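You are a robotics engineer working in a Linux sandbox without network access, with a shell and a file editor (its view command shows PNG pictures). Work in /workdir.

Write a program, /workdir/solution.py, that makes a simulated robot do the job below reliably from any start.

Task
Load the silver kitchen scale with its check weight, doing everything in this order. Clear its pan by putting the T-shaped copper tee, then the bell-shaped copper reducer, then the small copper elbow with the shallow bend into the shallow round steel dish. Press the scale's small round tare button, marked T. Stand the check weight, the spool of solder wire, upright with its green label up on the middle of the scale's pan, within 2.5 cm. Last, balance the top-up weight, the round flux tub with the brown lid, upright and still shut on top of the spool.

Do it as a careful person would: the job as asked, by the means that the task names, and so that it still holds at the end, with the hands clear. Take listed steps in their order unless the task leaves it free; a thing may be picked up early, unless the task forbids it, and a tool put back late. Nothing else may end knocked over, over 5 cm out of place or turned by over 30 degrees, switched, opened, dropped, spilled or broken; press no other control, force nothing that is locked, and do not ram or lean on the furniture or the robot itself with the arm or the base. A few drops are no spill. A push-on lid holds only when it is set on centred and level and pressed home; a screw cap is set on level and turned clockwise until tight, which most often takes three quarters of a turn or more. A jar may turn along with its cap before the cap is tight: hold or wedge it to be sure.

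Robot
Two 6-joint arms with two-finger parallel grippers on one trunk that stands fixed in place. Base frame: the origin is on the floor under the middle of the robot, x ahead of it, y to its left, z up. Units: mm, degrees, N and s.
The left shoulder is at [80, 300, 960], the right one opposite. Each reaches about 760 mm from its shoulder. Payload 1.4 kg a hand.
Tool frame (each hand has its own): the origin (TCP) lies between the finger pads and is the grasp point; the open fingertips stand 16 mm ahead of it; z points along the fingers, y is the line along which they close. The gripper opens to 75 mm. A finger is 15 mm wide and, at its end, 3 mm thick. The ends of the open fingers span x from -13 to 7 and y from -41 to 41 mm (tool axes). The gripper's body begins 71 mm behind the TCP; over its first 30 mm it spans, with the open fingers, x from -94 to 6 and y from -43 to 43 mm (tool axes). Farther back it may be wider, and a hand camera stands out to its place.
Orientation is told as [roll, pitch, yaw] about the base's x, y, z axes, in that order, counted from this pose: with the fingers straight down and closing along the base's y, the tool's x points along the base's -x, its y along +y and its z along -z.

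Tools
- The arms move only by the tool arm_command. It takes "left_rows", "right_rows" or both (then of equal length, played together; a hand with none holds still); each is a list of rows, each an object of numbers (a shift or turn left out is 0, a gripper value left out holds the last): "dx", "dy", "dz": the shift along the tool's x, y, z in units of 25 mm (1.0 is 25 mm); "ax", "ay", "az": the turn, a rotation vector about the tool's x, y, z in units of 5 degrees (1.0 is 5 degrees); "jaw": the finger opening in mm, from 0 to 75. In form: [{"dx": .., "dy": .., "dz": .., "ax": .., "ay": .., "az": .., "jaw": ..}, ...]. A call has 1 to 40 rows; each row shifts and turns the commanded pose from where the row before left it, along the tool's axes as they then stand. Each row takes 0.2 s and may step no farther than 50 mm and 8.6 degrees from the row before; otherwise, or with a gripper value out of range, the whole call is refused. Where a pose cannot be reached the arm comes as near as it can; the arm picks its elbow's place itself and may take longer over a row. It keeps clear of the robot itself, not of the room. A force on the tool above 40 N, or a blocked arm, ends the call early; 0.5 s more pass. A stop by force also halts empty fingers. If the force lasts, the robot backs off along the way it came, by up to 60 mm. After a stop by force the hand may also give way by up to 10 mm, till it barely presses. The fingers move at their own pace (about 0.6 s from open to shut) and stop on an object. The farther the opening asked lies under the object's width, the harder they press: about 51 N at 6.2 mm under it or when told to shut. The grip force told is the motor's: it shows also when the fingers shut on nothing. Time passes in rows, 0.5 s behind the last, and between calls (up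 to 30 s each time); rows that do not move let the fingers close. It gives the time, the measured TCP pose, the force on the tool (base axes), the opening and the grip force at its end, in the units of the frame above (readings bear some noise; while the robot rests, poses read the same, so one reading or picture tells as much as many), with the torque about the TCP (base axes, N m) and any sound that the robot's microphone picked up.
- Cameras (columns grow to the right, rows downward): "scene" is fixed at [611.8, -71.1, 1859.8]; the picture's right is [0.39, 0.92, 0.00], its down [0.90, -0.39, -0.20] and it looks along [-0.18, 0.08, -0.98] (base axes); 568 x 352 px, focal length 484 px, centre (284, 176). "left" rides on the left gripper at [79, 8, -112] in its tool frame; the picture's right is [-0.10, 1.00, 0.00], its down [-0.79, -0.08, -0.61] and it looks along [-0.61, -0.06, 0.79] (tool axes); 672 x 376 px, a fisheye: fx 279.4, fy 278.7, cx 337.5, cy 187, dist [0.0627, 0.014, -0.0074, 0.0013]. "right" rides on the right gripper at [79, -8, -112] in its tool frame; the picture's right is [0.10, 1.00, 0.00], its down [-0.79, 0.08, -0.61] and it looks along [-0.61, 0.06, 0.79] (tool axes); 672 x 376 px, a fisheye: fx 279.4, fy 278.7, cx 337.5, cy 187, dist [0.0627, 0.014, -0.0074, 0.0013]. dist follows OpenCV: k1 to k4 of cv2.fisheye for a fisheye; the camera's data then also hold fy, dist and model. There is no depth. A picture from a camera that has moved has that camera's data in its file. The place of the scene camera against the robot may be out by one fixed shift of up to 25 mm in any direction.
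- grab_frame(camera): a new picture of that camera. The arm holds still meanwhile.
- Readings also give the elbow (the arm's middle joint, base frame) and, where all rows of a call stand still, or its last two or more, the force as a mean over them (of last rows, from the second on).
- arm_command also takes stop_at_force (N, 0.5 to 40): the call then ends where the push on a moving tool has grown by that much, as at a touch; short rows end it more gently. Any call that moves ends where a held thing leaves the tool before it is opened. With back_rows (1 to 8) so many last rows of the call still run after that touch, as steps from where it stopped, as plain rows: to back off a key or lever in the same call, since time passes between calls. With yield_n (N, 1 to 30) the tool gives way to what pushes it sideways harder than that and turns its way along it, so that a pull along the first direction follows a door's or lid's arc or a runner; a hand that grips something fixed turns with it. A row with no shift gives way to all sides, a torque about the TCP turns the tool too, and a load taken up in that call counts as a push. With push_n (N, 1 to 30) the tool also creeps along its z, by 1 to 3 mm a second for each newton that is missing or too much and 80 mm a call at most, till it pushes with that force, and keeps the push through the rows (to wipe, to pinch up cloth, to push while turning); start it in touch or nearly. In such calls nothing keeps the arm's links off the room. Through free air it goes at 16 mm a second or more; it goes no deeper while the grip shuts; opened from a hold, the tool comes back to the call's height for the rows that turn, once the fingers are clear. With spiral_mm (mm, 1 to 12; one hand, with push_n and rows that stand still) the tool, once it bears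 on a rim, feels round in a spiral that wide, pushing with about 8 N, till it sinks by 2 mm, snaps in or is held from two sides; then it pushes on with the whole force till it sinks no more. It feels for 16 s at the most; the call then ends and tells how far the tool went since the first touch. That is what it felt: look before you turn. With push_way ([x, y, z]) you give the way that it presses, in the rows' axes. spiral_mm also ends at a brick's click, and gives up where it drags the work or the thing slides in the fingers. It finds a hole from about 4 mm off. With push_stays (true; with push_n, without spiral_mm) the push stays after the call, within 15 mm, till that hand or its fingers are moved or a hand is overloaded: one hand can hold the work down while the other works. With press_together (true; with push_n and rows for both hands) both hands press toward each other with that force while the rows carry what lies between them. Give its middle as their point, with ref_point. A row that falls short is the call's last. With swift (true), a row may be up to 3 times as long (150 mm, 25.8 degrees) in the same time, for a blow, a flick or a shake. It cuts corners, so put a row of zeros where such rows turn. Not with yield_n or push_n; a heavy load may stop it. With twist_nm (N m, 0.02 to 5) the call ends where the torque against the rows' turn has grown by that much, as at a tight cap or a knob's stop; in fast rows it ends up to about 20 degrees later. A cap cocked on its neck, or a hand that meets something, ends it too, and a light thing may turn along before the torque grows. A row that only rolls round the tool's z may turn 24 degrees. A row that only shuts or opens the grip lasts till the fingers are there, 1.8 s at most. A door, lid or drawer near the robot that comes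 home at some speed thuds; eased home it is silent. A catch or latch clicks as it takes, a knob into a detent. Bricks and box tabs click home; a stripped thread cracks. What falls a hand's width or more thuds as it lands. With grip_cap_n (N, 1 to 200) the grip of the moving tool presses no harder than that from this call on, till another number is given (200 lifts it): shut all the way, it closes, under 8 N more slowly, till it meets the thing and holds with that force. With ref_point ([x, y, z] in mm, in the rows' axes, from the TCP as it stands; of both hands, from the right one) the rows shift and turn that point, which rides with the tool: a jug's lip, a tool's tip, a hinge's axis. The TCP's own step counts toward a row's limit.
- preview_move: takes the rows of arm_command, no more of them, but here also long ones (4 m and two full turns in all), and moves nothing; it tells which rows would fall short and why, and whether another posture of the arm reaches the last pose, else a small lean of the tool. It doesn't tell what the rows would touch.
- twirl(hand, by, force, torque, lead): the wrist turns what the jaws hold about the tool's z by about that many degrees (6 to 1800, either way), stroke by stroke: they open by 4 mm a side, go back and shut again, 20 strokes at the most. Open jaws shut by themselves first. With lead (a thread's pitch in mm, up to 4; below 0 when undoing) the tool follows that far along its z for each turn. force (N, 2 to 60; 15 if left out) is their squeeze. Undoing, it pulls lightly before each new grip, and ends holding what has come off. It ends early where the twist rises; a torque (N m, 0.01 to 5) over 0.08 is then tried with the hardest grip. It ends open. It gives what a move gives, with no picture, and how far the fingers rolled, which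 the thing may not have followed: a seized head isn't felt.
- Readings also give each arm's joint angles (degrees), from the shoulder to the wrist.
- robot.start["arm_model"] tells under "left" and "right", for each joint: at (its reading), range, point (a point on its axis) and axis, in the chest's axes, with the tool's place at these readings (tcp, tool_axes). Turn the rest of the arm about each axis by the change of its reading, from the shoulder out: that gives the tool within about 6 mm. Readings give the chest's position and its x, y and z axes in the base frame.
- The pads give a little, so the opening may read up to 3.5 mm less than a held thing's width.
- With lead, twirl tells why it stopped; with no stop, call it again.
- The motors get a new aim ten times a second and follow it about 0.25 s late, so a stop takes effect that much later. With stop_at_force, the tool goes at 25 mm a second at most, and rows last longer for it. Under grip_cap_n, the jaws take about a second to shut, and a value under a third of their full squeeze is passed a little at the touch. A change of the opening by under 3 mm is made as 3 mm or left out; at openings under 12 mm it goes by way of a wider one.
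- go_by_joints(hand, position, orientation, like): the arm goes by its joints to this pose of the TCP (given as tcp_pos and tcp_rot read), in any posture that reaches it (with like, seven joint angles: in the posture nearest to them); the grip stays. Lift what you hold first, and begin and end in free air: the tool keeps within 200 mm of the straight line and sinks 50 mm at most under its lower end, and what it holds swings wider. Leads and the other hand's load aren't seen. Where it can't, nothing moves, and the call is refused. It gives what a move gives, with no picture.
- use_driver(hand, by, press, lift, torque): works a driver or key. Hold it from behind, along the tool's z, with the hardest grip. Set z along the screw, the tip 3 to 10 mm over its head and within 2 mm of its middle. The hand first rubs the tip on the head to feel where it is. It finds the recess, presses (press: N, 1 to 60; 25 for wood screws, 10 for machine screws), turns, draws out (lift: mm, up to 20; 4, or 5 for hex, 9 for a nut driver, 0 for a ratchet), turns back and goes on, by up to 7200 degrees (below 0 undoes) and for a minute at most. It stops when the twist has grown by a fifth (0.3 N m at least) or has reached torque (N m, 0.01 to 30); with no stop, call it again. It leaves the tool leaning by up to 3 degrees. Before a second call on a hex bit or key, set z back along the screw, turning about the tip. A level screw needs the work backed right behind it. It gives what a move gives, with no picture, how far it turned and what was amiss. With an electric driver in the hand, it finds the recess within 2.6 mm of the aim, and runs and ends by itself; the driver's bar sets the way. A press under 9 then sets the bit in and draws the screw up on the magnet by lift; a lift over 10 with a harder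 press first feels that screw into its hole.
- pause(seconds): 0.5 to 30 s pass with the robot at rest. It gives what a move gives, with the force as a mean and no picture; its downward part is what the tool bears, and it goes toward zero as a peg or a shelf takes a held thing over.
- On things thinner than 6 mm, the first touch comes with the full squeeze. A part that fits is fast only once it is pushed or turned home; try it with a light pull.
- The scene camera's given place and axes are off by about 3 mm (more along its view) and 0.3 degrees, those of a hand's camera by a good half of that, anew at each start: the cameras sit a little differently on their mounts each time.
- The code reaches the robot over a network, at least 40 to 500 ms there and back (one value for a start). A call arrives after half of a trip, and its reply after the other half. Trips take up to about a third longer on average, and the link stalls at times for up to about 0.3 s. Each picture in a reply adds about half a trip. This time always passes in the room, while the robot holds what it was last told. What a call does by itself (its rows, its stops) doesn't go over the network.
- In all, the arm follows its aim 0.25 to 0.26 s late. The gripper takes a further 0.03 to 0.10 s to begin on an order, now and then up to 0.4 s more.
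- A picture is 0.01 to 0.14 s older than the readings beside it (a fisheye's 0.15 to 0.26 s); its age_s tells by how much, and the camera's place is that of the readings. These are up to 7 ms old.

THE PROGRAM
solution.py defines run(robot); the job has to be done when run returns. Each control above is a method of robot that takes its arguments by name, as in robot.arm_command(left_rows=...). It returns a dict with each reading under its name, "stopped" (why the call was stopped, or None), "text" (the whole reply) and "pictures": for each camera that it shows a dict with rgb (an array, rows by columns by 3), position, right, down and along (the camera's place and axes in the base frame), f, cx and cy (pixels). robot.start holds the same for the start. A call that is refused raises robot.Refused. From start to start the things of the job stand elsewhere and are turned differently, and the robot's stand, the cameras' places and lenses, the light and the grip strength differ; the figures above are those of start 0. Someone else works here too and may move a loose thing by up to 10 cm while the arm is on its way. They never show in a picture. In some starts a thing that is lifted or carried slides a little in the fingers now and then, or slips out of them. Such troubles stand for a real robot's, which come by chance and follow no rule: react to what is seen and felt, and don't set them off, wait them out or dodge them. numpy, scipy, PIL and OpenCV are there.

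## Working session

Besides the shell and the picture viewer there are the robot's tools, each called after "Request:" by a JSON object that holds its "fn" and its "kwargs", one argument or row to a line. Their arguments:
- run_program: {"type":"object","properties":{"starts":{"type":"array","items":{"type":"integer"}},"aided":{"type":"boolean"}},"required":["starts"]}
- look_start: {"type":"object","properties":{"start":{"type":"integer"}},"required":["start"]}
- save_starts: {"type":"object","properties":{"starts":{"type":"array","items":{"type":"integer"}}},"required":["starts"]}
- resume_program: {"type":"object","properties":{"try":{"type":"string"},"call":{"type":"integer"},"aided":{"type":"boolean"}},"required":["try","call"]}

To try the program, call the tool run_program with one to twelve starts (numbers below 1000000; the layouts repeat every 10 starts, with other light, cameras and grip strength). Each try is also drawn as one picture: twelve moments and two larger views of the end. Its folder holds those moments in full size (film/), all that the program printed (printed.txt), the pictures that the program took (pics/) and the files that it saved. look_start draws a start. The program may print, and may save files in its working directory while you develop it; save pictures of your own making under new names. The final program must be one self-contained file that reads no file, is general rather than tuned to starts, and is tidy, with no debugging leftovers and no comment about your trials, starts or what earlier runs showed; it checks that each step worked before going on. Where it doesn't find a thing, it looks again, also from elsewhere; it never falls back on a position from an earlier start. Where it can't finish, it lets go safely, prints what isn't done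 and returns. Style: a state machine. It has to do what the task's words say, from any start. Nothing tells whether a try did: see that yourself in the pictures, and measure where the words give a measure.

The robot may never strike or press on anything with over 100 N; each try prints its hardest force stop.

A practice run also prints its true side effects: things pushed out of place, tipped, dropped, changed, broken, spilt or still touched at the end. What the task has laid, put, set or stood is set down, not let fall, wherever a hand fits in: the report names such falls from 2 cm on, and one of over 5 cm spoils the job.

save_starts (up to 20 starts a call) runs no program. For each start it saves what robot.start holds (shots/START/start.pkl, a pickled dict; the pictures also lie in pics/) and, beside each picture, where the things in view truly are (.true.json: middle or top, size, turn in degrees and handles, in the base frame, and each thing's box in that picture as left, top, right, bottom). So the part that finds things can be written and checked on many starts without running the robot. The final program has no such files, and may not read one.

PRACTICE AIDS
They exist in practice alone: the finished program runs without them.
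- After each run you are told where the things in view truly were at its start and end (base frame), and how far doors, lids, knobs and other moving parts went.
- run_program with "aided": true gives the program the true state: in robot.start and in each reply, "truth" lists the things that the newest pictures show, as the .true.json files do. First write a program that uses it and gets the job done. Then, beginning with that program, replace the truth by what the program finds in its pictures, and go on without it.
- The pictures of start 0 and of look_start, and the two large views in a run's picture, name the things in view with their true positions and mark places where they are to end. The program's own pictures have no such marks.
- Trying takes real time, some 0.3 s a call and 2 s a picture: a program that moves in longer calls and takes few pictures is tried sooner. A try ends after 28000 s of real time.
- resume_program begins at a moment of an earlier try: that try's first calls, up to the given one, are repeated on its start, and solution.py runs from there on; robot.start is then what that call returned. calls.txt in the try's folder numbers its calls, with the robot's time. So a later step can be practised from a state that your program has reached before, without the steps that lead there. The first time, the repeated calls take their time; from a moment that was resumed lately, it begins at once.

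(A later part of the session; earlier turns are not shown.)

```bash
cd /workdir; cat src/f_arm.py src/g_plan.py
```

```text
class Linkage:
    """The kinematics of an arm; its joints are swing, shoulder, elbow, wrist pitch, wrist bend and roll."""

    AXES = [UP, LEFT, LEFT, LEFT, AHEAD, UP]

    def __init__(self, model, chest):
        at, ranges, points, axes = (np.delete(np.array(model[key]), 2, 0) for key in ("at", "range", "point", "axis"))
        points = points + chest
        tool = Pose(model["tcp"] + chest, Rotation.from_matrix(np.transpose(model["tool_axes"])).as_matrix())
        wrist = points[4] + axes[4] * ((points[5] - points[4]) @ axes[4])
        self.base = np.r_[points[0, :2], points[1, 2]]
        self.links = np.linalg.norm(np.diff([self.base, *points[1:4], wrist], axis=0), axis=1)
        self.wrist = (wrist - tool.p) @ tool.R
        q = self.joints(tool)
        sense = np.sign(np.sum(axes * self.jacobian(q)[3:].T, axis=1))
        self.limits = np.sort(q[:, None] + sense[:, None] * np.radians(ranges - at[:, None]))
        self.limits[2, 0] = np.radians(10)

    def pose(self, q):
        p, R = self.base, np.eye(3)
        for k, (axis, link) in enumerate(zip(self.AXES, [AHEAD, UP, UP, UP, None, None])):
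            R = R @ about(axis, q[..., k])
            if link is not None:
                p = p + R @ link * self.links[k]
        return Pose(p - R @ self.wrist, R)

    def joints(self, pose):
        """Joint angles for poses; for one that is too far away the elbow comes out straight."""
        offset, upper, fore, hand = self.links
        x, y, z = np.moveaxis(pose.p + pose.R @ self.wrist - self.base, -1, 0)
        swing = np.arctan2(y, x)
        R = about(UP, -swing) @ pose.R
        pitch = np.arctan2(R[..., 0, 2], R[..., 2, 2]) % (2 * np.pi)
        out, rise = np.hypot(x, y) - offset - hand * np.sin(pitch), z - hand * np.cos(pitch)
        elbow = np.arccos(np.clip((out ** 2 + rise ** 2 - upper ** 2 - fore ** 2) / (2 * upper * fore), -1, 1))
        shoulder = np.arctan2(out, rise) - np.arctan2(fore * np.sin(elbow), upper + fore * np.cos(elbow))
        return np.stack([swing, shoulder, elbow, pitch - shoulder - elbow, -np.arcsin(np.clip(R[..., 1, 2], -1, 1)),
                         np.arctan2(R[..., 1, 0], R[..., 1, 1])], -1)

    def spare(self, q):
        """The degrees that are left to the nearest limit of a joint."""
        return np.degrees(np.minimum(q - self.limits[:, 0], self.limits[:, 1] - q).min(axis=-1))

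    def friction(self, q):
        """How far each joint trails its command; the shoulder's friction grows with the arm's reach."""
        return np.radians([0.18, max(0.3, apart(self.pose(q).p, self.base) / 680), 0.42, 0.42, 0.33, 0.28])

    def jacobian(self, q):
        return self.pose(q).twist_to(self.pose(q + 1e-5 * np.eye(6))).T / 1e-5


def variances(mm, degrees):
    return np.diag(np.repeat([mm, np.radians(degrees)], 3) ** 2)


class PoseError:
    """How the true hand lies off its reading: a Gaussian process over the postures it was seen in."""

    def __init__(self, linkage):
        self.linkage, self.sights, self.errors, self.noises = linkage, [], [], []

    def sight(self, q, number):
        in_tool = np.kron(np.diag([2.0, np.radians(2.5)]), self.linkage.pose(q).R)
        return q, number, np.hstack([np.eye(6, 3) * 15, self.linkage.jacobian(q) * np.radians(0.7), in_tool])

    @staticmethod
    def kernel(a, b):
        alike, recent = np.exp(-np.sum((a[0] - b[0]) ** 2)), 0.5 ** abs(a[1] - b[1])
        return a[2] @ b[2].T + alike * variances(2, 0.5) + recent * variances(0.9, 0.25)

    def add(self, q, error, noise):
        self.sights.append(self.sight(q, len(self.sights) + 1))
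        self.errors.append(error)
        self.noises.append(noise + variances(0.2, 0.05))
        gram = np.block([[self.kernel(a, b) for b in self.sights] for a in self.sights])
        self.inverse = np.linalg.inv(gram + block_diag(*self.noises))

    def predict(self, q, later=0):
        """Mean and covariance of the twist from the read pose to the true one."""
        here = self.sight(q, len(self.sights) + later)
        if not self.sights:
            return np.zeros(6), self.kernel(here, here)
        cross = np.hstack([self.kernel(here, other) for other in self.sights])
        gain = cross @ self.inverse
        return gain @ np.concatenate(self.errors), self.kernel(here, here) - gain @ cross.T


JOINT_STIFFNESS = vec(80, 80, 80, 10, 10, 10) * 1000
ROW_TIME, MOST_ROWS = 0.2, 40


def tool_axes(azimuth, lean, tilt=0.0):
    """Fingers leaning out from straight down toward an azimuth, their closing line tilted out of level."""
    return yawed(azimuth) @ about(AHEAD, np.radians(tilt)) @ about(LEFT, -np.radians(lean)) @ TOOL_DOWN


def stride(twist):
    return np.maximum(np.linalg.norm(twist[..., :3], axis=-1), 200 * np.linalg.norm(twist[..., 3:], axis=-1))


class Arm:
    """One arm, moved by true poses in the frame of the scene camera."""

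    def __init__(self, robot, side):
        self.robot, self.side = robot, side
        self.linkage = Linkage(robot.start["arm_model"][side], np.array(robot.start["chest position"]))
        self.error = PoseError(self.linkage)
        self.take(robot.start)
        self.command, self.jaw = self.read, self.width
        self.bias, self.free_bias = np.zeros(6), np.zeros(6)
        self.weight, self.borne, self.lever = 0.0, 0.0, np.zeros(3)

    def take(self, reply):
        self.reply = reply
        axes = Rotation.from_euler("xyz", reply[f"{self.side}_tcp_rot"], degrees=True).as_matrix() @ TOOL_DOWN
        self.read, self.width = Pose(reply[f"{self.side}_tcp_pos"], axes), float(reply[f"{self.side}_width"])
        self.q = self.linkage.joints(self.read)

    @property
    def pose(self):
        return self.read.moved(self.error.predict(self.q)[0])

    def heard(self, sound):
        return any(line.startswith("heard") and sound in line for line in self.reply["text"].splitlines())

    def bearing(self, point):
        return heading(point - self.linkage.base)

    def error_at(self, goal):
        return self.error.predict(self.linkage.joints(goal.moved(-self.error.predict(self.q)[0])))[0]

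    def spare(self, poses, near):
        """For poses round a given one, the degrees that are left to the nearest limit of a joint."""
        return self.linkage.spare(self.linkage.joints(poses.moved(-self.error_at(near))))

    def send(self, postures, rest=2, **options):
        """Command these joint postures, a row each."""
        rows = []
        for q in postures:
            twist = self.command.twist_to(self.linkage.pose(q))
            parts = int(stride(twist) // 28) + 1
            for _ in range(parts):
                step = np.r_[twist[:3] @ self.command.R / 25, np.degrees(twist[3:] @ self.command.R) / 5] / parts
                rows.append(dict(zip(("dx", "dy", "dz", "ax", "ay", "az"), map(float, step))))
                self.command = self.command.moved(twist / parts)
        rows = [dict(row, jaw=float(self.jaw)) for row in rows + [{}] * rest]
        for first in range(0, len(rows), MOST_ROWS):
            self.take(self.robot.arm_command(**{f"{self.side}_rows": rows[first:first + MOST_ROWS]}, **options))
            stopped = self.reply["stopped"]
            if stopped or "out of reach" in self.reply["text"]:
                self.relax()
            if stopped:
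                raise Trouble(stopped.split(";")[0])

    def relax(self):
        """Make the pose that the hand has its commanded pose, after the robot has changed that by itself."""
        self.command = self.read
        position, orientation, like = (list(self.reply[f"{self.side}_{key}"]) for key in ("tcp_pos", "tcp_rot", "joint angles"))
        self.robot.go_by_joints(hand=self.side, position=position, orientation=orientation, like=like)

    def bear(self, weight, lever=None):
        """From the next move on, hold up this weight (N) at a point of the tool."""
        if weight:
            self.lever, self.free_bias = lever, self.bias
        elif self.weight:
            self.bias = self.free_bias
        self.weight = weight

    def giving(self, q, force, point):
        """How far each joint must be commanded ahead for a force at a point of the tool."""
        wrench = np.r_[force, np.cross(self.linkage.pose(q).R @ point, force)]
        return self.linkage.jacobian(q).T @ wrench / JOINT_STIFFNESS

    def postures(self, goals, speed):
        """Joint postures, a row apart, on a way through the goals that starts and ends gently."""
        stops = [self.pose, *goals]
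        twists = np.array([a.twist_to(b) for a, b in zip(stops, stops[1:])])
        marks = np.r_[0, np.cumsum(stride(twists) + 1e-6)]
        times = np.linspace(0, 1, int(np.ceil(marks[-1] / (ROW_TIME * speed))) + 2)[1:]
        shares = 0.5 * times + 0.25 * (1 - np.cos(np.pi * times))
        places = np.interp(shares * marks[-1], marks, np.arange(len(marks)))
        legs = np.minimum(places.astype(int), len(twists) - 1)
        poses = Pose([stop.p for stop in stops], [stop.R for stop in stops])[legs]
        errors = np.outer(1 - shares, self.error.predict(self.q)[0]) + np.outer(shares, self.error_at(goals[-1]))
        path = self.linkage.joints(poses.moved(twists[legs] * (places - legs)[:, None]).moved(-errors))
        if self.linkage.spare(path).min() < min(-8, self.linkage.spare(self.q) - 1):
            raise Trouble("the way is out of reach")
        return path

    def go(self, *goals, speed=130, touching=False):
        """Go through the goals, with the commands ahead of the joints by their friction and their sag."""
        before, path, lead, commands = self.q, self.postures(goals, speed), np.zeros(6), []
        weights, self.borne = np.linspace(self.borne, self.weight, len(path) + 1)[1:], self.weight
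        for q, step, weight in zip(path, np.diff([before, *path], axis=0), weights):
            lead = np.clip(lead + step / np.radians(0.06), -1, 1)
            commands.append(q + lead * self.linkage.friction(q) + self.bias + self.giving(q, UP * weight, self.lever))
        self.send(commands)
        if touching:
            return
        miss = path[-1] - self.q
        if stride(self.read.twist_to(self.linkage.pose(path[-1]))) > 45:
            raise Trouble("the arm is held up")
        slid = (np.abs(lead) > 0.99) & (np.abs(path[-1] - before) > np.radians(0.1))
        self.bias = np.clip(self.bias + 0.5 * slid * miss, -0.06, 0.06)

    def push(self, force):
        """Build up a force (N) from the fingertips, by commanding each joint as far ahead as that takes."""
        ahead = self.giving(self.q, force, FINGERTIP)
        ahead += np.sign(ahead) * self.linkage.friction(self.q) * (np.abs(ahead * JOINT_STIFFNESS) > 100)
        self.send([self.q + self.bias + share * ahead for share in np.linspace(0.2, 1, 5)], rest=3)

    def grip(self, opening, force=200):
        self.jaw = opening
        self.send([], rest=8 if opening == 0 else 4, grip_cap_n=force)

    def look(self, things, slack):
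        """Take a picture with the hand's camera and find from the things in it where the hand truly is.

        Gives the camera and the things as they fit the picture.
        """
        camera = Camera(self.robot.grab_frame(camera=self.side)["pictures"][self.side])
        blind_spots(camera, self.read, self.width)
        mount = self.read.inverse() @ camera
        mean, spread = self.error.predict(self.q, later=1)
        expected = self.read.moved(mean) @ mount
        to_camera = np.eye(6)
        to_camera[:3, 3:] = np.cross(self.read.R @ mount.p, np.eye(3))
        prior = 2 * to_camera @ spread @ to_camera.T
        doubt = np.degrees(np.sqrt(np.trace(spread[3:, 3:]) + np.trace(spread[:3, :3]) / 250 ** 2))
        camera.p, camera.R = expected.p, expected.R
        results = []
        for aim in [np.eye(3)] + coarse_aim(camera, things, float(np.clip(1.5 * doubt, 3, 12))):
            camera.p, camera.R = expected.p, expected.R @ aim
            fitted = [thing.at(thing) for thing in things]
            covariance = fit(camera, fitted, slack, (expected, prior), (6, 4, 3, 2, 1.4, 1, 1)[0 if doubt > 2 else 2:])
            outline, off = Outline(camera, fitted), expected.twist_to(camera)
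            match, share = outline.agreement(camera, len(things))
            score = np.sum((match - 0.15) * share * outline.expected) - off @ np.linalg.solve(prior, off)
            results.append((score, camera.p, camera.R, covariance, fitted))
        camera.score, camera.p, camera.R, covariance, fitted = max(results, key=lambda result: result[0])
        if camera.score > 8:
            error = self.read.twist_to(Pose(camera.p, camera.R) @ mount.inverse())
            back = np.linalg.inv(to_camera)
            own_share = np.linalg.inv(np.linalg.inv(covariance) - 0.999 * np.linalg.inv(prior))
            seen = mean + back @ own_share @ np.linalg.solve(covariance, to_camera @ (error - mean))
            self.error.add(self.q, seen, back @ own_share @ back.T)
        return camera, fitted


class Obstacles:
    """The things as solids: floors, which a hand or its load may come down to, and walls, which it must clear."""

    FAR = 40.0

    def __init__(self, things, level, stand=None):
        self.level, self.floors, self.walls = level, [], []
        for thing in things:
            reach = np.linalg.norm(thing.corners() - thing.middle(), axis=1).max() + self.FAR + 20
            solid = lambda shapes: (thing, thing.middle(), reach, shapes)
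            if thing.name == "dish":
                self.floors.append(solid([upright(0, DISH_BASE, DISH_FLOOR)]))
                self.walls.append(solid([DishWall()]))
            else:
                (self.floors if thing.name in ("scale", stand) else self.walls).append(solid(thing.shapes))

    def gaps(self, poses, balls):
        """For each pose of a body made of balls, its least distance to a floor and to a wall."""
        points, gaps = poses.world(balls[:, :3]), []
        for solids, gap in ((self.floors, points[..., 2] - self.level), (self.walls, np.full(points.shape[:-1], 99.0))):
            for thing, middle, reach, shapes in solids:
                near = (np.abs(points - middle) < reach).all(axis=-1) & (points[..., 2] < self.level + 150)
                own = thing.own(points[near])
                gap[near] = np.minimum(gap[near], np.min([shape.distance(own) for shape in shapes], axis=0))
            gaps.append(np.minimum((gap - balls[:, 3]).min(axis=-1), self.FAR))
        return gaps


def shortfall(value, wanted):
    return np.maximum(wanted - value, 0)


def reach_cost(arm, poses, lift):
    """What it costs that the arm is near its limits at these poses or just above them; endless beyond them."""
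    near = poses[len(poses.p) // 2]
    spare = np.minimum(arm.spare(poses, near), arm.spare(poses.shifted(UP * lift), near))
    return np.where(spare < 4, np.inf, 0.004 * shortfall(spare, 35) ** 2)


def gap_cost(floor, wall):
    return np.where((floor < -0.5) | (wall < 0.5), np.inf, 0.15 * shortfall(wall, 7) ** 2)


def cheapest(cost, count):
    order = np.argsort(cost)[:count]
    return order[np.isfinite(cost[order])]


# A way to take a thing: the spot between the fingers and the heading of their closing line in the thing's frame
# (None for a round thing), its width there, the point of the finger that comes to the spot, how far short of the
# spot that stays, the fingertips' height over the support, and a cost.
Grip = namedtuple("Grip", "spot across width pad short height cost")
TIP_PAD, FLAT_PAD, EDGE_PAD = vec(0, 0, 10), vec(-4, 0, 2), vec(-13, 0, 7)
GRIPS = {
    "tee": [Grip(vec(*spot, 0), across, width, TIP_PAD, 0, 2.5, cost) for spot, across, width, cost in (
        ((-2, 7), 90, 38, 0), ((19, 0), 90, 24, 1), ((-22, 0), 90, 17, 2), ((0, 0), 0, 58, 2), ((-2, 20), 0, 18, 3))],
    "elbow": [Grip(vec(*spot, 0), across, width, TIP_PAD, 0, 1.5, cost) for spot, across, width, cost in (
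        ((-0.6, 1.5), 112.5, 21, 0), ((-11, 0), 90, 17, 0.7), ((7.6, 7.6), 135, 17, 0.7), ((-2.5, 6), 22.5, 40, 2))],
    "reducer": [Grip(vec(0, 0, 18), None, 43, FLAT_PAD, 0, 6, 0)],
    "spool": [Grip(vec(0, 0, 21), None, 58, FLAT_PAD, 0, 9, 0)],
    "tub": [Grip(vec(0, 0, 30), None, 72, EDGE_PAD, 7.5, 9, 0)],
}
Grasp = namedtuple("Grasp", "cost pose opening width held")


def grasps(arm, bench, thing, near):
    """Ways for an arm to take a thing, the best first."""
    found = []
    obstacles = Obstacles(bench.but("tub") if thing.name == "tub" else bench.but(), bench["scale"].p[2])
    for grip in GRIPS[thing.name]:
        spot = thing.point(grip.spot)
        bearing, lying = arm.bearing(spot), abs(thing.R[2, 2]) < 0.5
        free = grip.across is None and not lying
        facing = heading(thing.R[:, 2]) if lying else heading(thing.R @ yawed(grip.across or 0)[:, 0]) + 90
        facing = bearing if free else bearing + wrap(facing - bearing, 180)
        skew, lean, tilt = grid(np.arange(-48, 49, 8) if free else np.arange(-20, 21, 5),
                                np.arange(34 if thing.name == "tub" else 10, 61, 3),
                                [0] if free else [0, -8, 8, -16, 16])
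        axes = tool_axes(facing + skew, lean, tilt)
        for play in (10, 6):
            opening = min(grip.width + 2 * play, TAKING_OPENING)
            poses = Pose(spot - axes @ grip.pad - grip.short * yawed(facing + skew)[..., 0], axes)
            tips = poses.world(fingers(opening, [FINGER[0, 0]]).reshape(-1, 3))[..., 2].min(axis=1)
            poses.p[:, 2] += thing.foot() + grip.height - tips
            cost = (grip.cost + (0.02 if free else 0.06) * np.abs(skew) + 0.1 * np.abs(tilt)
                    + 0.03 * np.abs(lean - (42 if thing.name == "tub" else 30)) + reach_cost(arm, poses, 35))
            if near:
                cost += 0.05 * stride(near.twist_to(poses))
            best = cheapest(cost, 250)
            floor, wall = obstacles.gaps(poses[best], hand_balls(opening))
            cost = cost[best] + gap_cost(floor, wall)
            for k, total in zip(best[cheapest(cost, 40)], cost[cheapest(cost, 40)]):
                aligned = yawed(0 if free else skew[k])
                held = poses[k].inverse() @ Pose(spot + aligned @ (thing.p - spot), aligned @ thing.R)
                found.append(Grasp(total, poses[k], opening, grip.width, thing.at(held)))
    return sorted(found, key=lambda grasp: grasp.cost)


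def spots_for(bench, name):
    """Where the middle of a thing may come to, at the height of the support, and the name of that support."""
    if name == "spool":
        return bench["scale"].world(PAN_MIDDLE[None]), "scale"
    if name == "tub":
        return bench["spool"].world(UP[None] * SPOOL_HEIGHT), "spool"
    offsets = np.column_stack(grid(np.arange(-48, 49, 6), np.arange(-48, 49, 6), [DISH_BASE]))
    return bench["dish"].p + offsets[np.hypot(*offsets[:, :2].T) < 48], "dish"


# The places in the dish (away from the arm, to its left) that leave room for what follows, and what a mm off costs.
PACKING = {"tee": (vec(0, 40, 0), 0.15), "reducer": (vec(28, -26, 0), 0.08), "elbow": (vec(-28, -15, 0), 0.01)}


def release_opening(width):
    return min(width + 8, FULL_OPENING)


def placing(arm, bench, held, rest, width, near=None):
    """The cost of the best way to set a held thing down in the attitude of rest, and the hand's pose for it."""
    spots, support = spots_for(bench, held.name)
    level = rest.R @ held.R.T
    index, skew, lean = grid(np.arange(len(spots)), np.arange(-40, 41, 8),
                             [0, -10, 10, 20] if held.name in ("tee", "elbow") else [0])
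    azimuth = arm.bearing(spots[index]) + skew
    axes = yawed(azimuth) @ about(LEFT, -np.radians(lean)) @ yawed(90 - heading(level[:, 1])) @ level
    poses = Pose(spots[index] - axes @ held.middle(), axes)
    balls = hand_balls(release_opening(width), held)
    foot, lowest = (poses.world(points)[..., 2].min(axis=1) for points in (held.skin(), balls[:, :3]))
    fall = shortfall(lowest, foot)
    poses.p[:, 2] += spots[index, 2] - foot + fall
    cost = 0.02 * np.abs(skew) + 0.08 * np.abs(lean) + 0.3 * fall + reach_cost(arm, poses, 30 if support == "dish" else 15)
    if support == "dish":
        dish = bench["dish"].p
        cost += PACKING[held.name][1] * apart(spots[index], dish + yawed(arm.bearing(dish)) @ PACKING[held.name][0])
    if near:
        cost += 0.03 * stride(near.twist_to(poses))
    best = cheapest(cost, 1200)
    obstacles = Obstacles(bench.but(held.name), bench["scale"].p[2], support)
    cost = cost[best] + gap_cost(*obstacles.gaps(poses[best], balls))
    return (cost.min(), poses[best[np.argmin(cost)]]) if np.isfinite(cost).any() else (np.inf, None)


def plan_transfer(arms, bench, thing, near=None):
    """The arm and the grasp with which a thing is best taken and set down at its goal."""
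    plans = []
    for arm in arms:
        tried = []
        for grasp in grasps(arm, bench, thing, near):
            if len(tried) == 14 or (plans and grasp.cost + 1 > min(plan[0] for plan in plans)):
                break
            if all(stride(grasp.pose.twist_to(other)) > 19 for other in tried):
                tried.append(grasp.pose)
                plans.append((grasp.cost + placing(arm, bench, grasp.held, thing, grasp.width)[0], arm, grasp))
    cost, arm, grasp = min(plans, key=lambda plan: plan[0], default=(np.inf, None, None))
    if not np.isfinite(cost):
        raise Trouble(f"no way to bring the {thing.name} to its place")
    return arm, grasp


def plan_press(arms, bench):
    """The arm and the pose at which its shut fingertips touch the middle of the tare button."""
    button, plans = bench["scale"].point(BUTTON), []
    for arm in arms:
        skew, lean = grid(np.arange(-30, 31, 10), np.arange(12, 50, 3))
        axes = tool_axes(arm.bearing(button) + skew, lean)
        poses = Pose(button - axes @ FINGERTIP, axes)
        wall = Obstacles(bench.but(), bench["scale"].p[2]).gaps(poses, hand_balls(0))[1]
        cost = 0.02 * np.abs(skew) + 0.05 * lean + reach_cost(arm, poses, 50) + gap_cost(0, wall)
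        plans.append((cost.min(), arm, poses[np.argmin(cost)]))
    cost, arm, pose = min(plans, key=lambda plan: plan[0])
    if not np.isfinite(cost):
        raise Trouble("no way to the tare button")
    return arm, pose


def route(arm, goal, balls, obstacles, margin):
    """Poses on the lowest way to the goal that keeps a margin: the straight line, lifted and drawn in as needed."""
    start = arm.pose
    twist = start.twist_to(goal)
    count = int(stride(twist) // 16) + 2
    line = start.moved(np.linspace(0, 1, count)[:, None] * twist)
    lift, pull = grid(np.arange(0, 131, 8), np.arange(0, 106, 15))
    step = np.hypot(lift - lift[:, None], pull - pull[:, None])
    step = np.where(step > 23, np.inf, 0.002 * step ** 2)
    layers = []
    for k in range(count):
        offsets = np.outer(lift, UP) - np.outer(pull, yawed(arm.bearing(line.p[k]))[:, 0])
        poses = Pose(line.p[k] + offsets, np.tile(line.R[k], (len(lift), 1, 1)))
        gap = np.minimum(*obstacles.gaps(poses, balls))
        layers.append((poses, 0.012 * lift + 0.008 * pull + 0.1 * shortfall(gap, margin) ** 2
                       + 5 * shortfall(gap, 0) ** 2 + shortfall(arm.spare(poses, line[k]), 6) ** 2, gap))
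    layers = layers[:1] * 5 + layers + layers[-1:] * 5
    total, sources = np.where(lift + pull == 0, 0, np.inf), []
    for _, cost, _ in layers[1:]:
        sources.append(np.argmin(total + step, axis=1))
        total = np.min(total + step, axis=1) + cost
    nodes = [0]
    for source in sources[::-1]:
        nodes.insert(0, source[nodes[0]])
    gaps = [gap[node] for (_, _, gap), node in zip(layers, nodes)]
    if min(gaps) < min(gaps[0], gaps[-1], 0) - 2:
        raise Trouble("the way is blocked")
    return [poses[node] for (poses, _, _), node in zip(layers, nodes)]
```

```bash
cd /workdir; cat src/a_geom.py src/b_things.py src/c_fit.py
```

```text
from collections import Counter, namedtuple

import cv2
import numpy as np
from scipy.linalg import block_diag
from scipy.spatial.transform import Rotation

AHEAD, LEFT, UP = np.eye(3)
TOOL_DOWN = np.diag([-1.0, 1.0, -1.0])


class Trouble(Exception):
    """A step did not go as planned."""


def vec(*values):
    return np.array(values, float)


def unit(v):
    return v / np.maximum(np.linalg.norm(v, axis=-1, keepdims=True), 1e-9)


def turn(rotvec):
    """Rotation matrices for one or many rotation vectors."""
    rotvec = np.asarray(rotvec, float)
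    angle = np.linalg.norm(rotvec, axis=-1)[..., None, None] / np.pi
    cross = np.cross(np.eye(3), rotvec[..., None, :])
    return np.eye(3) + np.sinc(angle) * cross + 0.5 * np.sinc(angle / 2) ** 2 * cross @ cross


def about(axis, radians):
    return turn(np.multiply.outer(radians, axis))


def turn_vector(R):
    return Rotation.from_matrix(R).as_rotvec()


def yawed(degrees):
    return about(UP, np.radians(degrees))


def heading(v):
    return np.degrees(np.arctan2(v[..., 1], v[..., 0]))


def apart(a, b):
    """The distance between two points as seen from above."""
    return np.linalg.norm((a - b)[..., :2], axis=-1)


def wrap(degrees, period=360.0):
    return (degrees + period / 2) % period - period / 2


def rotate(R, v):
    return np.einsum("...ij,...j->...i", R, v)


def grid(*choices):
    """Every combination of the choices, as one flat array for each."""
    return [values.ravel() for values in np.meshgrid(*choices, indexing="ij")]


class Pose:
    """A place and axes, or an array of them."""

    def __init__(self, p, R=np.eye(3)):
        self.p, self.R = np.array(p, float), np.array(R, float)

    def __getitem__(self, index):
        return Pose(self.p[index], self.R[index])

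    def __matmul__(self, inner):
        return Pose(self.p + rotate(self.R, inner.p), self.R @ inner.R)

    def inverse(self):
        back = np.swapaxes(self.R, -1, -2)
        return Pose(-rotate(back, self.p), back)

    def point(self, own):
        return self.p + self.R @ own

    def world(self, points):
        return points @ np.swapaxes(self.R, -1, -2) + self.p[..., None, :]

    def own(self, points):
        return (points - self.p) @ self.R

    def shifted(self, offset):
        return self.moved(np.concatenate([offset, np.zeros_like(offset)], -1))

    def moved(self, twist):
        return Pose(self.p + twist[..., :3], turn(twist[..., 3:]) @ self.R)

    def twist_to(self, other):
        return np.concatenate([other.p - self.p, turn_vector(other.R @ np.swapaxes(self.R, -1, -2))], -1)


class Camera:
    """A picture and the pose it was taken from."""

    def __init__(self, picture):
        self.rgb = np.ascontiguousarray(picture["rgb"][..., :3])
        self.p = np.array(picture["position"], float)
        u, _, v = np.linalg.svd(np.array([picture[k] for k in ("right", "down", "along")], float).T)
        self.R = u @ v
        self.f = vec(picture["f"], picture.get("fy", picture["f"]))
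        self.centre = vec(picture["cx"], picture["cy"])
        self.dist = np.array(picture["dist"], float) if picture.get("model") == "fisheye" else None
        r, g, b = cv2.split(cv2.GaussianBlur(self.rgb.astype(np.float32), (0, 0), 0.7))
        total = r + g + b + 40
        self.cues = cv2.merge([(2 * r - g - b) / total, (g - r) / total, np.log(total)])
        self.blind = np.zeros(self.rgb.shape[:2], np.uint8)

    def bend(self, angle):
        return 1 + np.polyval(np.r_[self.dist[::-1], 0.0], angle * angle)

    def lens(self, q):
        if self.dist is None:
            return q[..., :2] / np.maximum(q[..., 2:], 1.0) * self.f + self.centre
        r = np.maximum(np.hypot(q[..., 0], q[..., 1]), 1e-9)
        angle = np.arctan2(r, q[..., 2])
        return q[..., :2] * (angle * self.bend(np.minimum(angle, 1.5)) / r)[..., None] * self.f + self.centre

    def project(self, points):
        return self.lens((np.asarray(points, float) - self.p) @ self.R)

    def ray(self, uv):
        x = (np.asarray(uv, float) - self.centre) / self.f
        if self.dist is None:
            return unit(np.concatenate([x, np.ones_like(x[..., :1])], -1)) @ self.R.T
        bent = np.maximum(np.linalg.norm(x, axis=-1, keepdims=True), 1e-9)
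        angle = bent
        for _ in range(8):
            angle = bent / self.bend(angle)
        return np.concatenate([x * np.sin(angle) / bent, np.cos(angle)], -1) @ self.R.T

    def on_level(self, uv, z):
        d = self.ray(uv)
        return self.p + d * (z - self.p[2]) / np.minimum(d[..., 2:], -1e-3)

    def colours(self, uv, image=None):
        flat = np.asarray(uv, np.float32).reshape(len(uv), -1, 2)
        image = self.cues if image is None else image
        out = cv2.remap(image, flat, None, cv2.INTER_LINEAR, borderMode=cv2.BORDER_REPLICATE)
        return out.reshape(uv.shape[:-1] + image.shape[2:])


# Kinds of edge: weights of the cues (warmth, greenness, brightness), inside minus outside.
WARM, LABEL, SCREEN, DARK, BRIGHT, ANY = range(6)
EDGE_CUES = np.array([[22.0, 0, 0], [0, 50.0, -1.5], [0, 90.0, 0], [0, 0, -5.0], [0, 0, 4.0], [0, 0, 9.0]])

SCALE_TOP = 18.0
PAN_MIDDLE = vec(18, 0, SCALE_TOP)
BUTTON = vec(-86, -55, SCALE_TOP + 3)
DISH_RIM, DISH_FLOOR, DISH_DEPTH, DISH_BASE = 74.5, 63.0, 42.0, 13.0
SPOOL_RADIUS, COIL_RADIUS, SPOOL_HEIGHT = 29.0, 25.4, 42.0
LID_RADIUS, LID_UNDERSIDE, TUB_HEIGHT = 38.0, 29.0, 39.0


class Cone:
    """A cut cone round the line from a to b."""

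    def __init__(self, a, b, radius_a, radius_b=None):
        self.a, self.b = vec(*a), vec(*b)
        self.ra, self.rb = radius_a, radius_a if radius_b is None else radius_b
        self.length = np.linalg.norm(self.b - self.a)
        self.axis = (self.b - self.a) / self.length
        self.u = unit(np.cross(self.axis, np.eye(3)[np.argmin(np.abs(self.axis))]))
        self.v = np.cross(self.axis, self.u)
        angles = np.linspace(0, 2 * np.pi, int(16 + max(self.ra, self.rb)), endpoint=False)
        self.spokes = np.cos(angles)[:, None] * self.u + np.sin(angles)[:, None] * self.v
        self.corners = np.vstack([self.a + self.ra * self.spokes, self.b + self.rb * self.spokes])
        ends = self.corners.reshape(2, -1, 3)[:, ::3]
        self.skin = np.vstack([self.a, *np.linspace(*ends, int(self.length // 11) + 2)])

    def contour(self, eye):
        """Points and tangents of the outline seen from eye."""
        slope = (self.rb - self.ra) / self.length
        sight = eye - self.a
        level = self.ra + slope * (sight @ self.axis)
        facing = self.spokes @ sight > level
        points, tangents = [], []
        for end, radius, side in ((self.a, self.ra, -1), (self.b, self.rb, 1)):
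            spokes = self.spokes[facing != (side * (eye - end) @ self.axis > 0)]
            points.append(end + radius * spokes)
            tangents.append(np.cross(self.axis, spokes))
        off_axis = np.hypot(sight @ self.u, sight @ self.v)
        if off_axis > abs(level) and self.length > 4:
            share = ((np.arange(self.length // 3) + 0.5) / (self.length // 3))[:, None]
            for side in (-1, 1):
                angle = np.arctan2(sight @ self.v, sight @ self.u) + side * np.arccos(level / off_axis)
                spoke = np.cos(angle) * self.u + np.sin(angle) * self.v
                start, stop = self.a + self.ra * spoke, self.b + self.rb * spoke
                points.append(start + share * (stop - start))
                tangents.append(np.tile(unit(stop - start), (len(share), 1)))
        return np.vstack(points), np.vstack(tangents)

    def distance(self, points):
        along = (points - self.a) @ self.axis
        radial = np.linalg.norm(points - self.a - along[..., None] * self.axis, axis=-1)
        out = radial - (self.ra + (self.rb - self.ra) * np.clip(along / self.length, 0, 1))
        return box_distance(np.stack([out, np.abs(along - self.length / 2) - self.length / 2], -1))


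class Plate:
    """A level rectangle with round corners, reaching from its face down by depth."""

    def __init__(self, middle, half_x, half_y, corner, depth=0.0):
        self.middle, self.half, self.depth = vec(*middle), vec(half_x, half_y), depth
        ring = [vec(sx * (half_x - corner) + corner * np.cos(a), sy * (half_y - corner) + corner * np.sin(a), 0)
                for k, (sx, sy) in enumerate(((1, 1), (-1, 1), (-1, -1), (1, -1)))
                for a in np.radians(90 * k + np.linspace(0, 90, 7))]
        ring = np.array(ring + ring[:1])
        way = np.r_[0, np.cumsum(np.linalg.norm(np.diff(ring, axis=0), axis=1))]
        stops = np.linspace(0, way[-1], int(30 + way[-1] / 10), endpoint=False)
        trace = lambda s: np.stack([np.interp(s, way, ring[:, k], period=way[-1]) for k in range(3)], -1)
        self.points, self.tangents = self.middle + trace(stops), unit(trace(stops + 0.5) - trace(stops - 0.5))
        self.corners = np.vstack([self.middle + ring, self.points])

    def contour(self, eye):
        return self.points, self.tangents

    def distance(self, points):
        offset = points - self.middle + UP * self.depth / 2
        return box_distance(np.abs(offset) - np.r_[self.half, self.depth / 2])


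class DishWall:
    """The sloping wall of the dish."""

    foot, brim = vec(DISH_FLOOR, DISH_BASE), vec(DISH_RIM - 1.5, DISH_DEPTH - 1.5)

    def distance(self, points):
        offset = np.stack([np.hypot(points[..., 0], points[..., 1]), points[..., 2]], -1) - self.foot
        slope = self.brim - self.foot
        share = np.clip(offset @ slope / (slope @ slope), -0.4, 1)
        return np.linalg.norm(offset - share[..., None] * slope, axis=-1) - 2


def box_distance(excess):
    return np.linalg.norm(np.maximum(excess, 0), axis=-1) + np.minimum(excess.max(axis=-1), 0)


def upright(bottom, top, radius, top_radius=None, at=(0, 0)):
    return Cone((*at, bottom), (*at, top), radius, top_radius)


WIRE_END = Cone((-10, 26.5, 37.5), (-95, 26.5, 37.5), 1.5)

# The parts of each thing in its own frame, hindmost first: kind of edge and shapes.
SHAPES = {
    "scale": [(ANY, [Plate((0, 0, SCALE_TOP - 2), 110, 85.5, 20, SCALE_TOP - 2)]),
              (SCREEN, [Plate((-86, 0, SCALE_TOP), 12, 30, 0.5)]),
              (DARK, [upright(SCALE_TOP, BUTTON[2] - 0.7, 8.7, at=BUTTON[:2])])],
    "dish": [(ANY, [upright(DISH_DEPTH - 3, DISH_DEPTH - 1, DISH_RIM)]),
             (BRIGHT, [upright(DISH_BASE - 0.1, DISH_BASE, DISH_FLOOR)])],
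    "spool": [(ANY, [upright(0, 2.5, SPOOL_RADIUS)]), (ANY, [upright(2.5, SPOOL_HEIGHT - 2.5, COIL_RADIUS)]),
              (None, [WIRE_END]), (ANY, [upright(SPOOL_HEIGHT - 2.5, SPOOL_HEIGHT, SPOOL_RADIUS)]),
              (LABEL, [upright(SPOOL_HEIGHT, SPOOL_HEIGHT + 0.1, 25.5)])],
    "tub": [(None, [upright(0, LID_UNDERSIDE, 34)]),
            (WARM, [upright(LID_UNDERSIDE + 0.5, TUB_HEIGHT - 1.3, LID_RADIUS - 0.5)])],
    "tee": [(WARM, [Cone((-9, 0, -0.4), (29, 0, 1.3), 12), Cone((-18, 0, -0.8), (-9, 0, -0.4), 8.3, 12),
                    Cone((-29, 0, -1.3), (-18, 0, -0.8), 8.3), Cone((-2, 0, 0), (-2, 26, -1.6), 9)])],
    "elbow": [(WARM, [Cone((-19.4, 0, 0), (0.5, 0, 0), 8.4), Cone((-0.4, -0.4, 0), (13.3, 13.3, 0), 8.4)])],
    "reducer": [(WARM, [upright(0, 31, 21.7), upright(31, 52, 21.7, 8.4), upright(52, 67.5, 8.4)])],
}


FITTINGS = ("tee", "reducer", "elbow")

# The ways in which a thing can lie at rest: its axes, the height of its origin, and the step of its possible yaws.
FACE_DOWN, ON_SIDE = about(AHEAD, np.pi), about(LEFT, np.pi / 2)
RESTS = {"scale": [(np.eye(3), 0, 6)], "dish": [(np.eye(3), 0, 360)], "spool": [(np.eye(3), 0, 360)],
         "tub": [(np.eye(3), 0, 360)], "reducer": [(np.eye(3), 0, 360), (ON_SIDE, 21.7, 15)],
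         "tee": [(np.eye(3), 12, 15), (FACE_DOWN, 12, 15)], "elbow": [(np.eye(3), 8.8, 15)]}


class Thing(Pose):
    """A thing of the job, with its pose in the frame of the scene camera."""

    def __init__(self, name, p, R=np.eye(3)):
        super().__init__(p, R)
        self.name, self.parts = name, SHAPES[name]
        self.shapes = [shape for _, shapes in self.parts for shape in shapes]

    def at(self, pose):
        return Thing(self.name, pose.p, pose.R)

    def corners(self):
        return self.world(np.vstack([shape.corners for shape in self.shapes]))

    def skin(self):
        return self.world(np.vstack([shape.skin for shape in self.shapes]))

    def middle(self):
        return self.point(np.vstack([shape.corners for kind, shapes in self.parts if kind is not None
                                     for shape in shapes]).mean(axis=0))

    def foot(self):
        return self.corners()[:, 2].min()


HIDDEN = 255


def paint(camera, mask, points, value):
    uv = np.clip(camera.project(points), -2000, 2000)
    cv2.fillConvexPoly(mask, cv2.convexHull(np.int32(np.round(uv * 8))), int(value), cv2.LINE_8, 3)


def part_map(camera, things):
    """Which part shows in each pixel; nearer parts get higher numbers."""
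    layers = []
    for index, thing in enumerate(things):
        depth = np.linalg.norm(thing.p - camera.p) + {"scale": 500, "dish": DISH_RIM}.get(thing.name, 0)
        for k, (kind, shapes) in enumerate(thing.parts):
            layers.append((depth - k / 100, index, kind, shapes))
        if thing.name == "dish":
            layers.append((depth - 2 * DISH_RIM, index, None, None))
    layers.sort(key=lambda layer: -layer[0])
    mask = np.zeros_like(camera.blind)
    for number, (_, index, _, shapes) in enumerate(layers, 1):
        thing = things[index]
        for hull in [shape.corners for shape in shapes] if shapes else near_wall(thing.own(camera.p)):
            paint(camera, mask, thing.world(hull), number)
    mask[camera.blind > 0] = HIDDEN
    return mask, layers


def near_wall(eye):
    """The pieces of the dish's wall that turn their outside to the eye."""
    spokes = np.array([yawed(a)[:, 0] for a in range(0, 361, 15)])
    foot, brim = spokes * DISH_FLOOR + UP * DISH_BASE, spokes * (DISH_RIM - 4) + UP * (DISH_DEPTH - 4)
    lean = (DISH_RIM - DISH_FLOOR) / DISH_DEPTH
    return [np.vstack([foot[k:k + 2], brim[k:k + 2]]) for k in range(len(spokes) - 1)
            if spokes[k] @ eye > DISH_FLOOR + lean * eye[2]]


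class Outline:
    """Sample points on those edges of the things which a camera should see."""

    def __init__(self, camera, things):
        mask, layers = part_map(camera, things)
        rows = []
        for number, (_, index, kind, shapes) in enumerate(layers, 1):
            thing = things[index]
            for shape in shapes if kind is not None else []:
                points, tangents = shape.contour(thing.own(camera.p))
                rows.append(np.hstack([thing.world(points), tangents @ thing.R.T,
                                       np.tile(np.r_[thing.point(shape.corners.mean(0)), index, kind, number],
                                               (len(points), 1))]))
        rows = np.vstack(rows)
        uv = camera.project(rows[:, :3])
        along = unit(camera.project(rows[:, :3] + 0.2 * rows[:, 3:6]) - uv)
        normal = along[:, ::-1] * vec(1, -1)
        inward = camera.project(rows[:, :3] + 0.02 * (rows[:, 6:9] - rows[:, :3])) - uv
        normal *= -np.sign(np.sum(normal * inward, axis=1, keepdims=True))
        size = vec(*mask.shape[::-1])
        at = lambda step: mask[tuple(np.clip(np.round(uv + step * normal), 0, size - 1).astype(int).T[::-1])]
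        keep = (at(-1.2) == rows[:, 11]) & (at(1.8) < rows[:, 11]) & np.all((uv > 3) & (uv < size - 4), axis=1)
        self.expected = np.bincount(rows[:, 9].astype(int), minlength=len(things))
        self.points, self.uv, self.normal = rows[keep, :3], uv[keep], normal[keep]
        self.owner, self.kind = rows[keep, 9].astype(int), rows[keep, 10].astype(int)

    def evidence(self, camera, reach):
        """How much like its edge the picture looks at steps across each sample, 0 to 1."""
        steps = np.arange(-np.ceil(reach) - 1, np.ceil(reach) + 1.1, 0.5)
        cues = camera.colours(self.uv[:, None] + steps[:, None] * self.normal[:, None])
        rise = np.einsum("nsc,nc->ns", cues[:, :-4] - cues[:, 4:], EDGE_CUES[self.kind])
        rise = np.where((self.kind == ANY)[:, None], np.abs(rise), np.maximum(rise, 0)).astype(np.float32)
        peak = cv2.dilate(rise, np.ones((1, 7), np.uint8))
        return steps[2:-2], (rise * rise / (peak * peak + 1)) ** 2

    def agreement(self, camera, count):
        """For each thing, the mean evidence on its outline and the share of that outline in sight."""
        seen = np.bincount(self.owner, minlength=count)
        if not len(self.owner):
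            return np.zeros(count), np.zeros(count)
        best = self.evidence(camera, 1)[1].max(axis=1)
        return np.bincount(self.owner, best, count) / np.maximum(seen, 1), seen / np.maximum(self.expected, 1)


def fit(camera, things, slack, camera_prior=None, widths=(3, 2, 1.4, 1, 1)):
    """Move the things, and the camera if it has a prior, till their outlines lie on the picture's edges.

    slack is, for each thing, how far it may be off sideways and in height (mm), in tilt and in yaw (degrees);
    camera_prior is the mean pose and covariance of the camera. Gives the camera's covariance.
    """
    count = 6 + 6 * len(things)
    spread = np.maximum(np.reshape(slack, (-1, 4))[:, [0, 0, 1, 2, 2, 3]], 1e-3) * np.repeat([1, np.pi / 180], 3)
    stiffness = block_diag(np.linalg.inv(camera_prior[1]) if camera_prior else 1e12 * np.eye(6),
                           np.diag(spread.ravel() ** -2.0))
    state, information = np.zeros(count), stiffness
    for width in widths:
        outline = Outline(camera, things)
        if not len(outline.owner):
            break
        if camera_prior:
            state[:6] = camera_prior[0].twist_to(camera)
        pull = np.stack([np.sum((camera.project(outline.points + 0.1 * e) - outline.uv) * outline.normal, axis=1)
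                         for e in np.eye(3)], axis=1) * 10
        jacobian = np.zeros((len(pull), count))
        jacobian[:, :6] = -np.hstack([pull, np.cross(outline.points - camera.p, pull)])
        for index, thing in enumerate(things):
            own = outline.owner == index
            jacobian[own, 6 + 6 * index:12 + 6 * index] = np.hstack(
                [pull[own], np.cross(outline.points[own] - thing.p, pull[own])])
        steps, evidence = outline.evidence(camera, 3.5 * width)
        trust = np.where(outline.kind == ANY, 0.05, 0.25) / (0.5 + width * width / 2)
        change = np.zeros(count)
        for _ in range(5):
            near = evidence * np.exp(-0.5 * ((steps - (jacobian @ change)[:, None]) / width) ** 2)
            mass = near.sum(axis=1) + 1e-9
            weight = trust * mass / (mass + 0.8)
            information = stiffness + jacobian.T @ (jacobian * weight[:, None])
            change = np.linalg.solve(information, jacobian.T @ (weight * (near @ steps) / mass) - stiffness @ state)
        state += change
        for body, step in zip([camera] + things, change.reshape(-1, 6)):
            body.p, body.R = body.p + step[:3], turn(step[3:]) @ body.R
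    return np.linalg.inv(information)[:6, :6]
```

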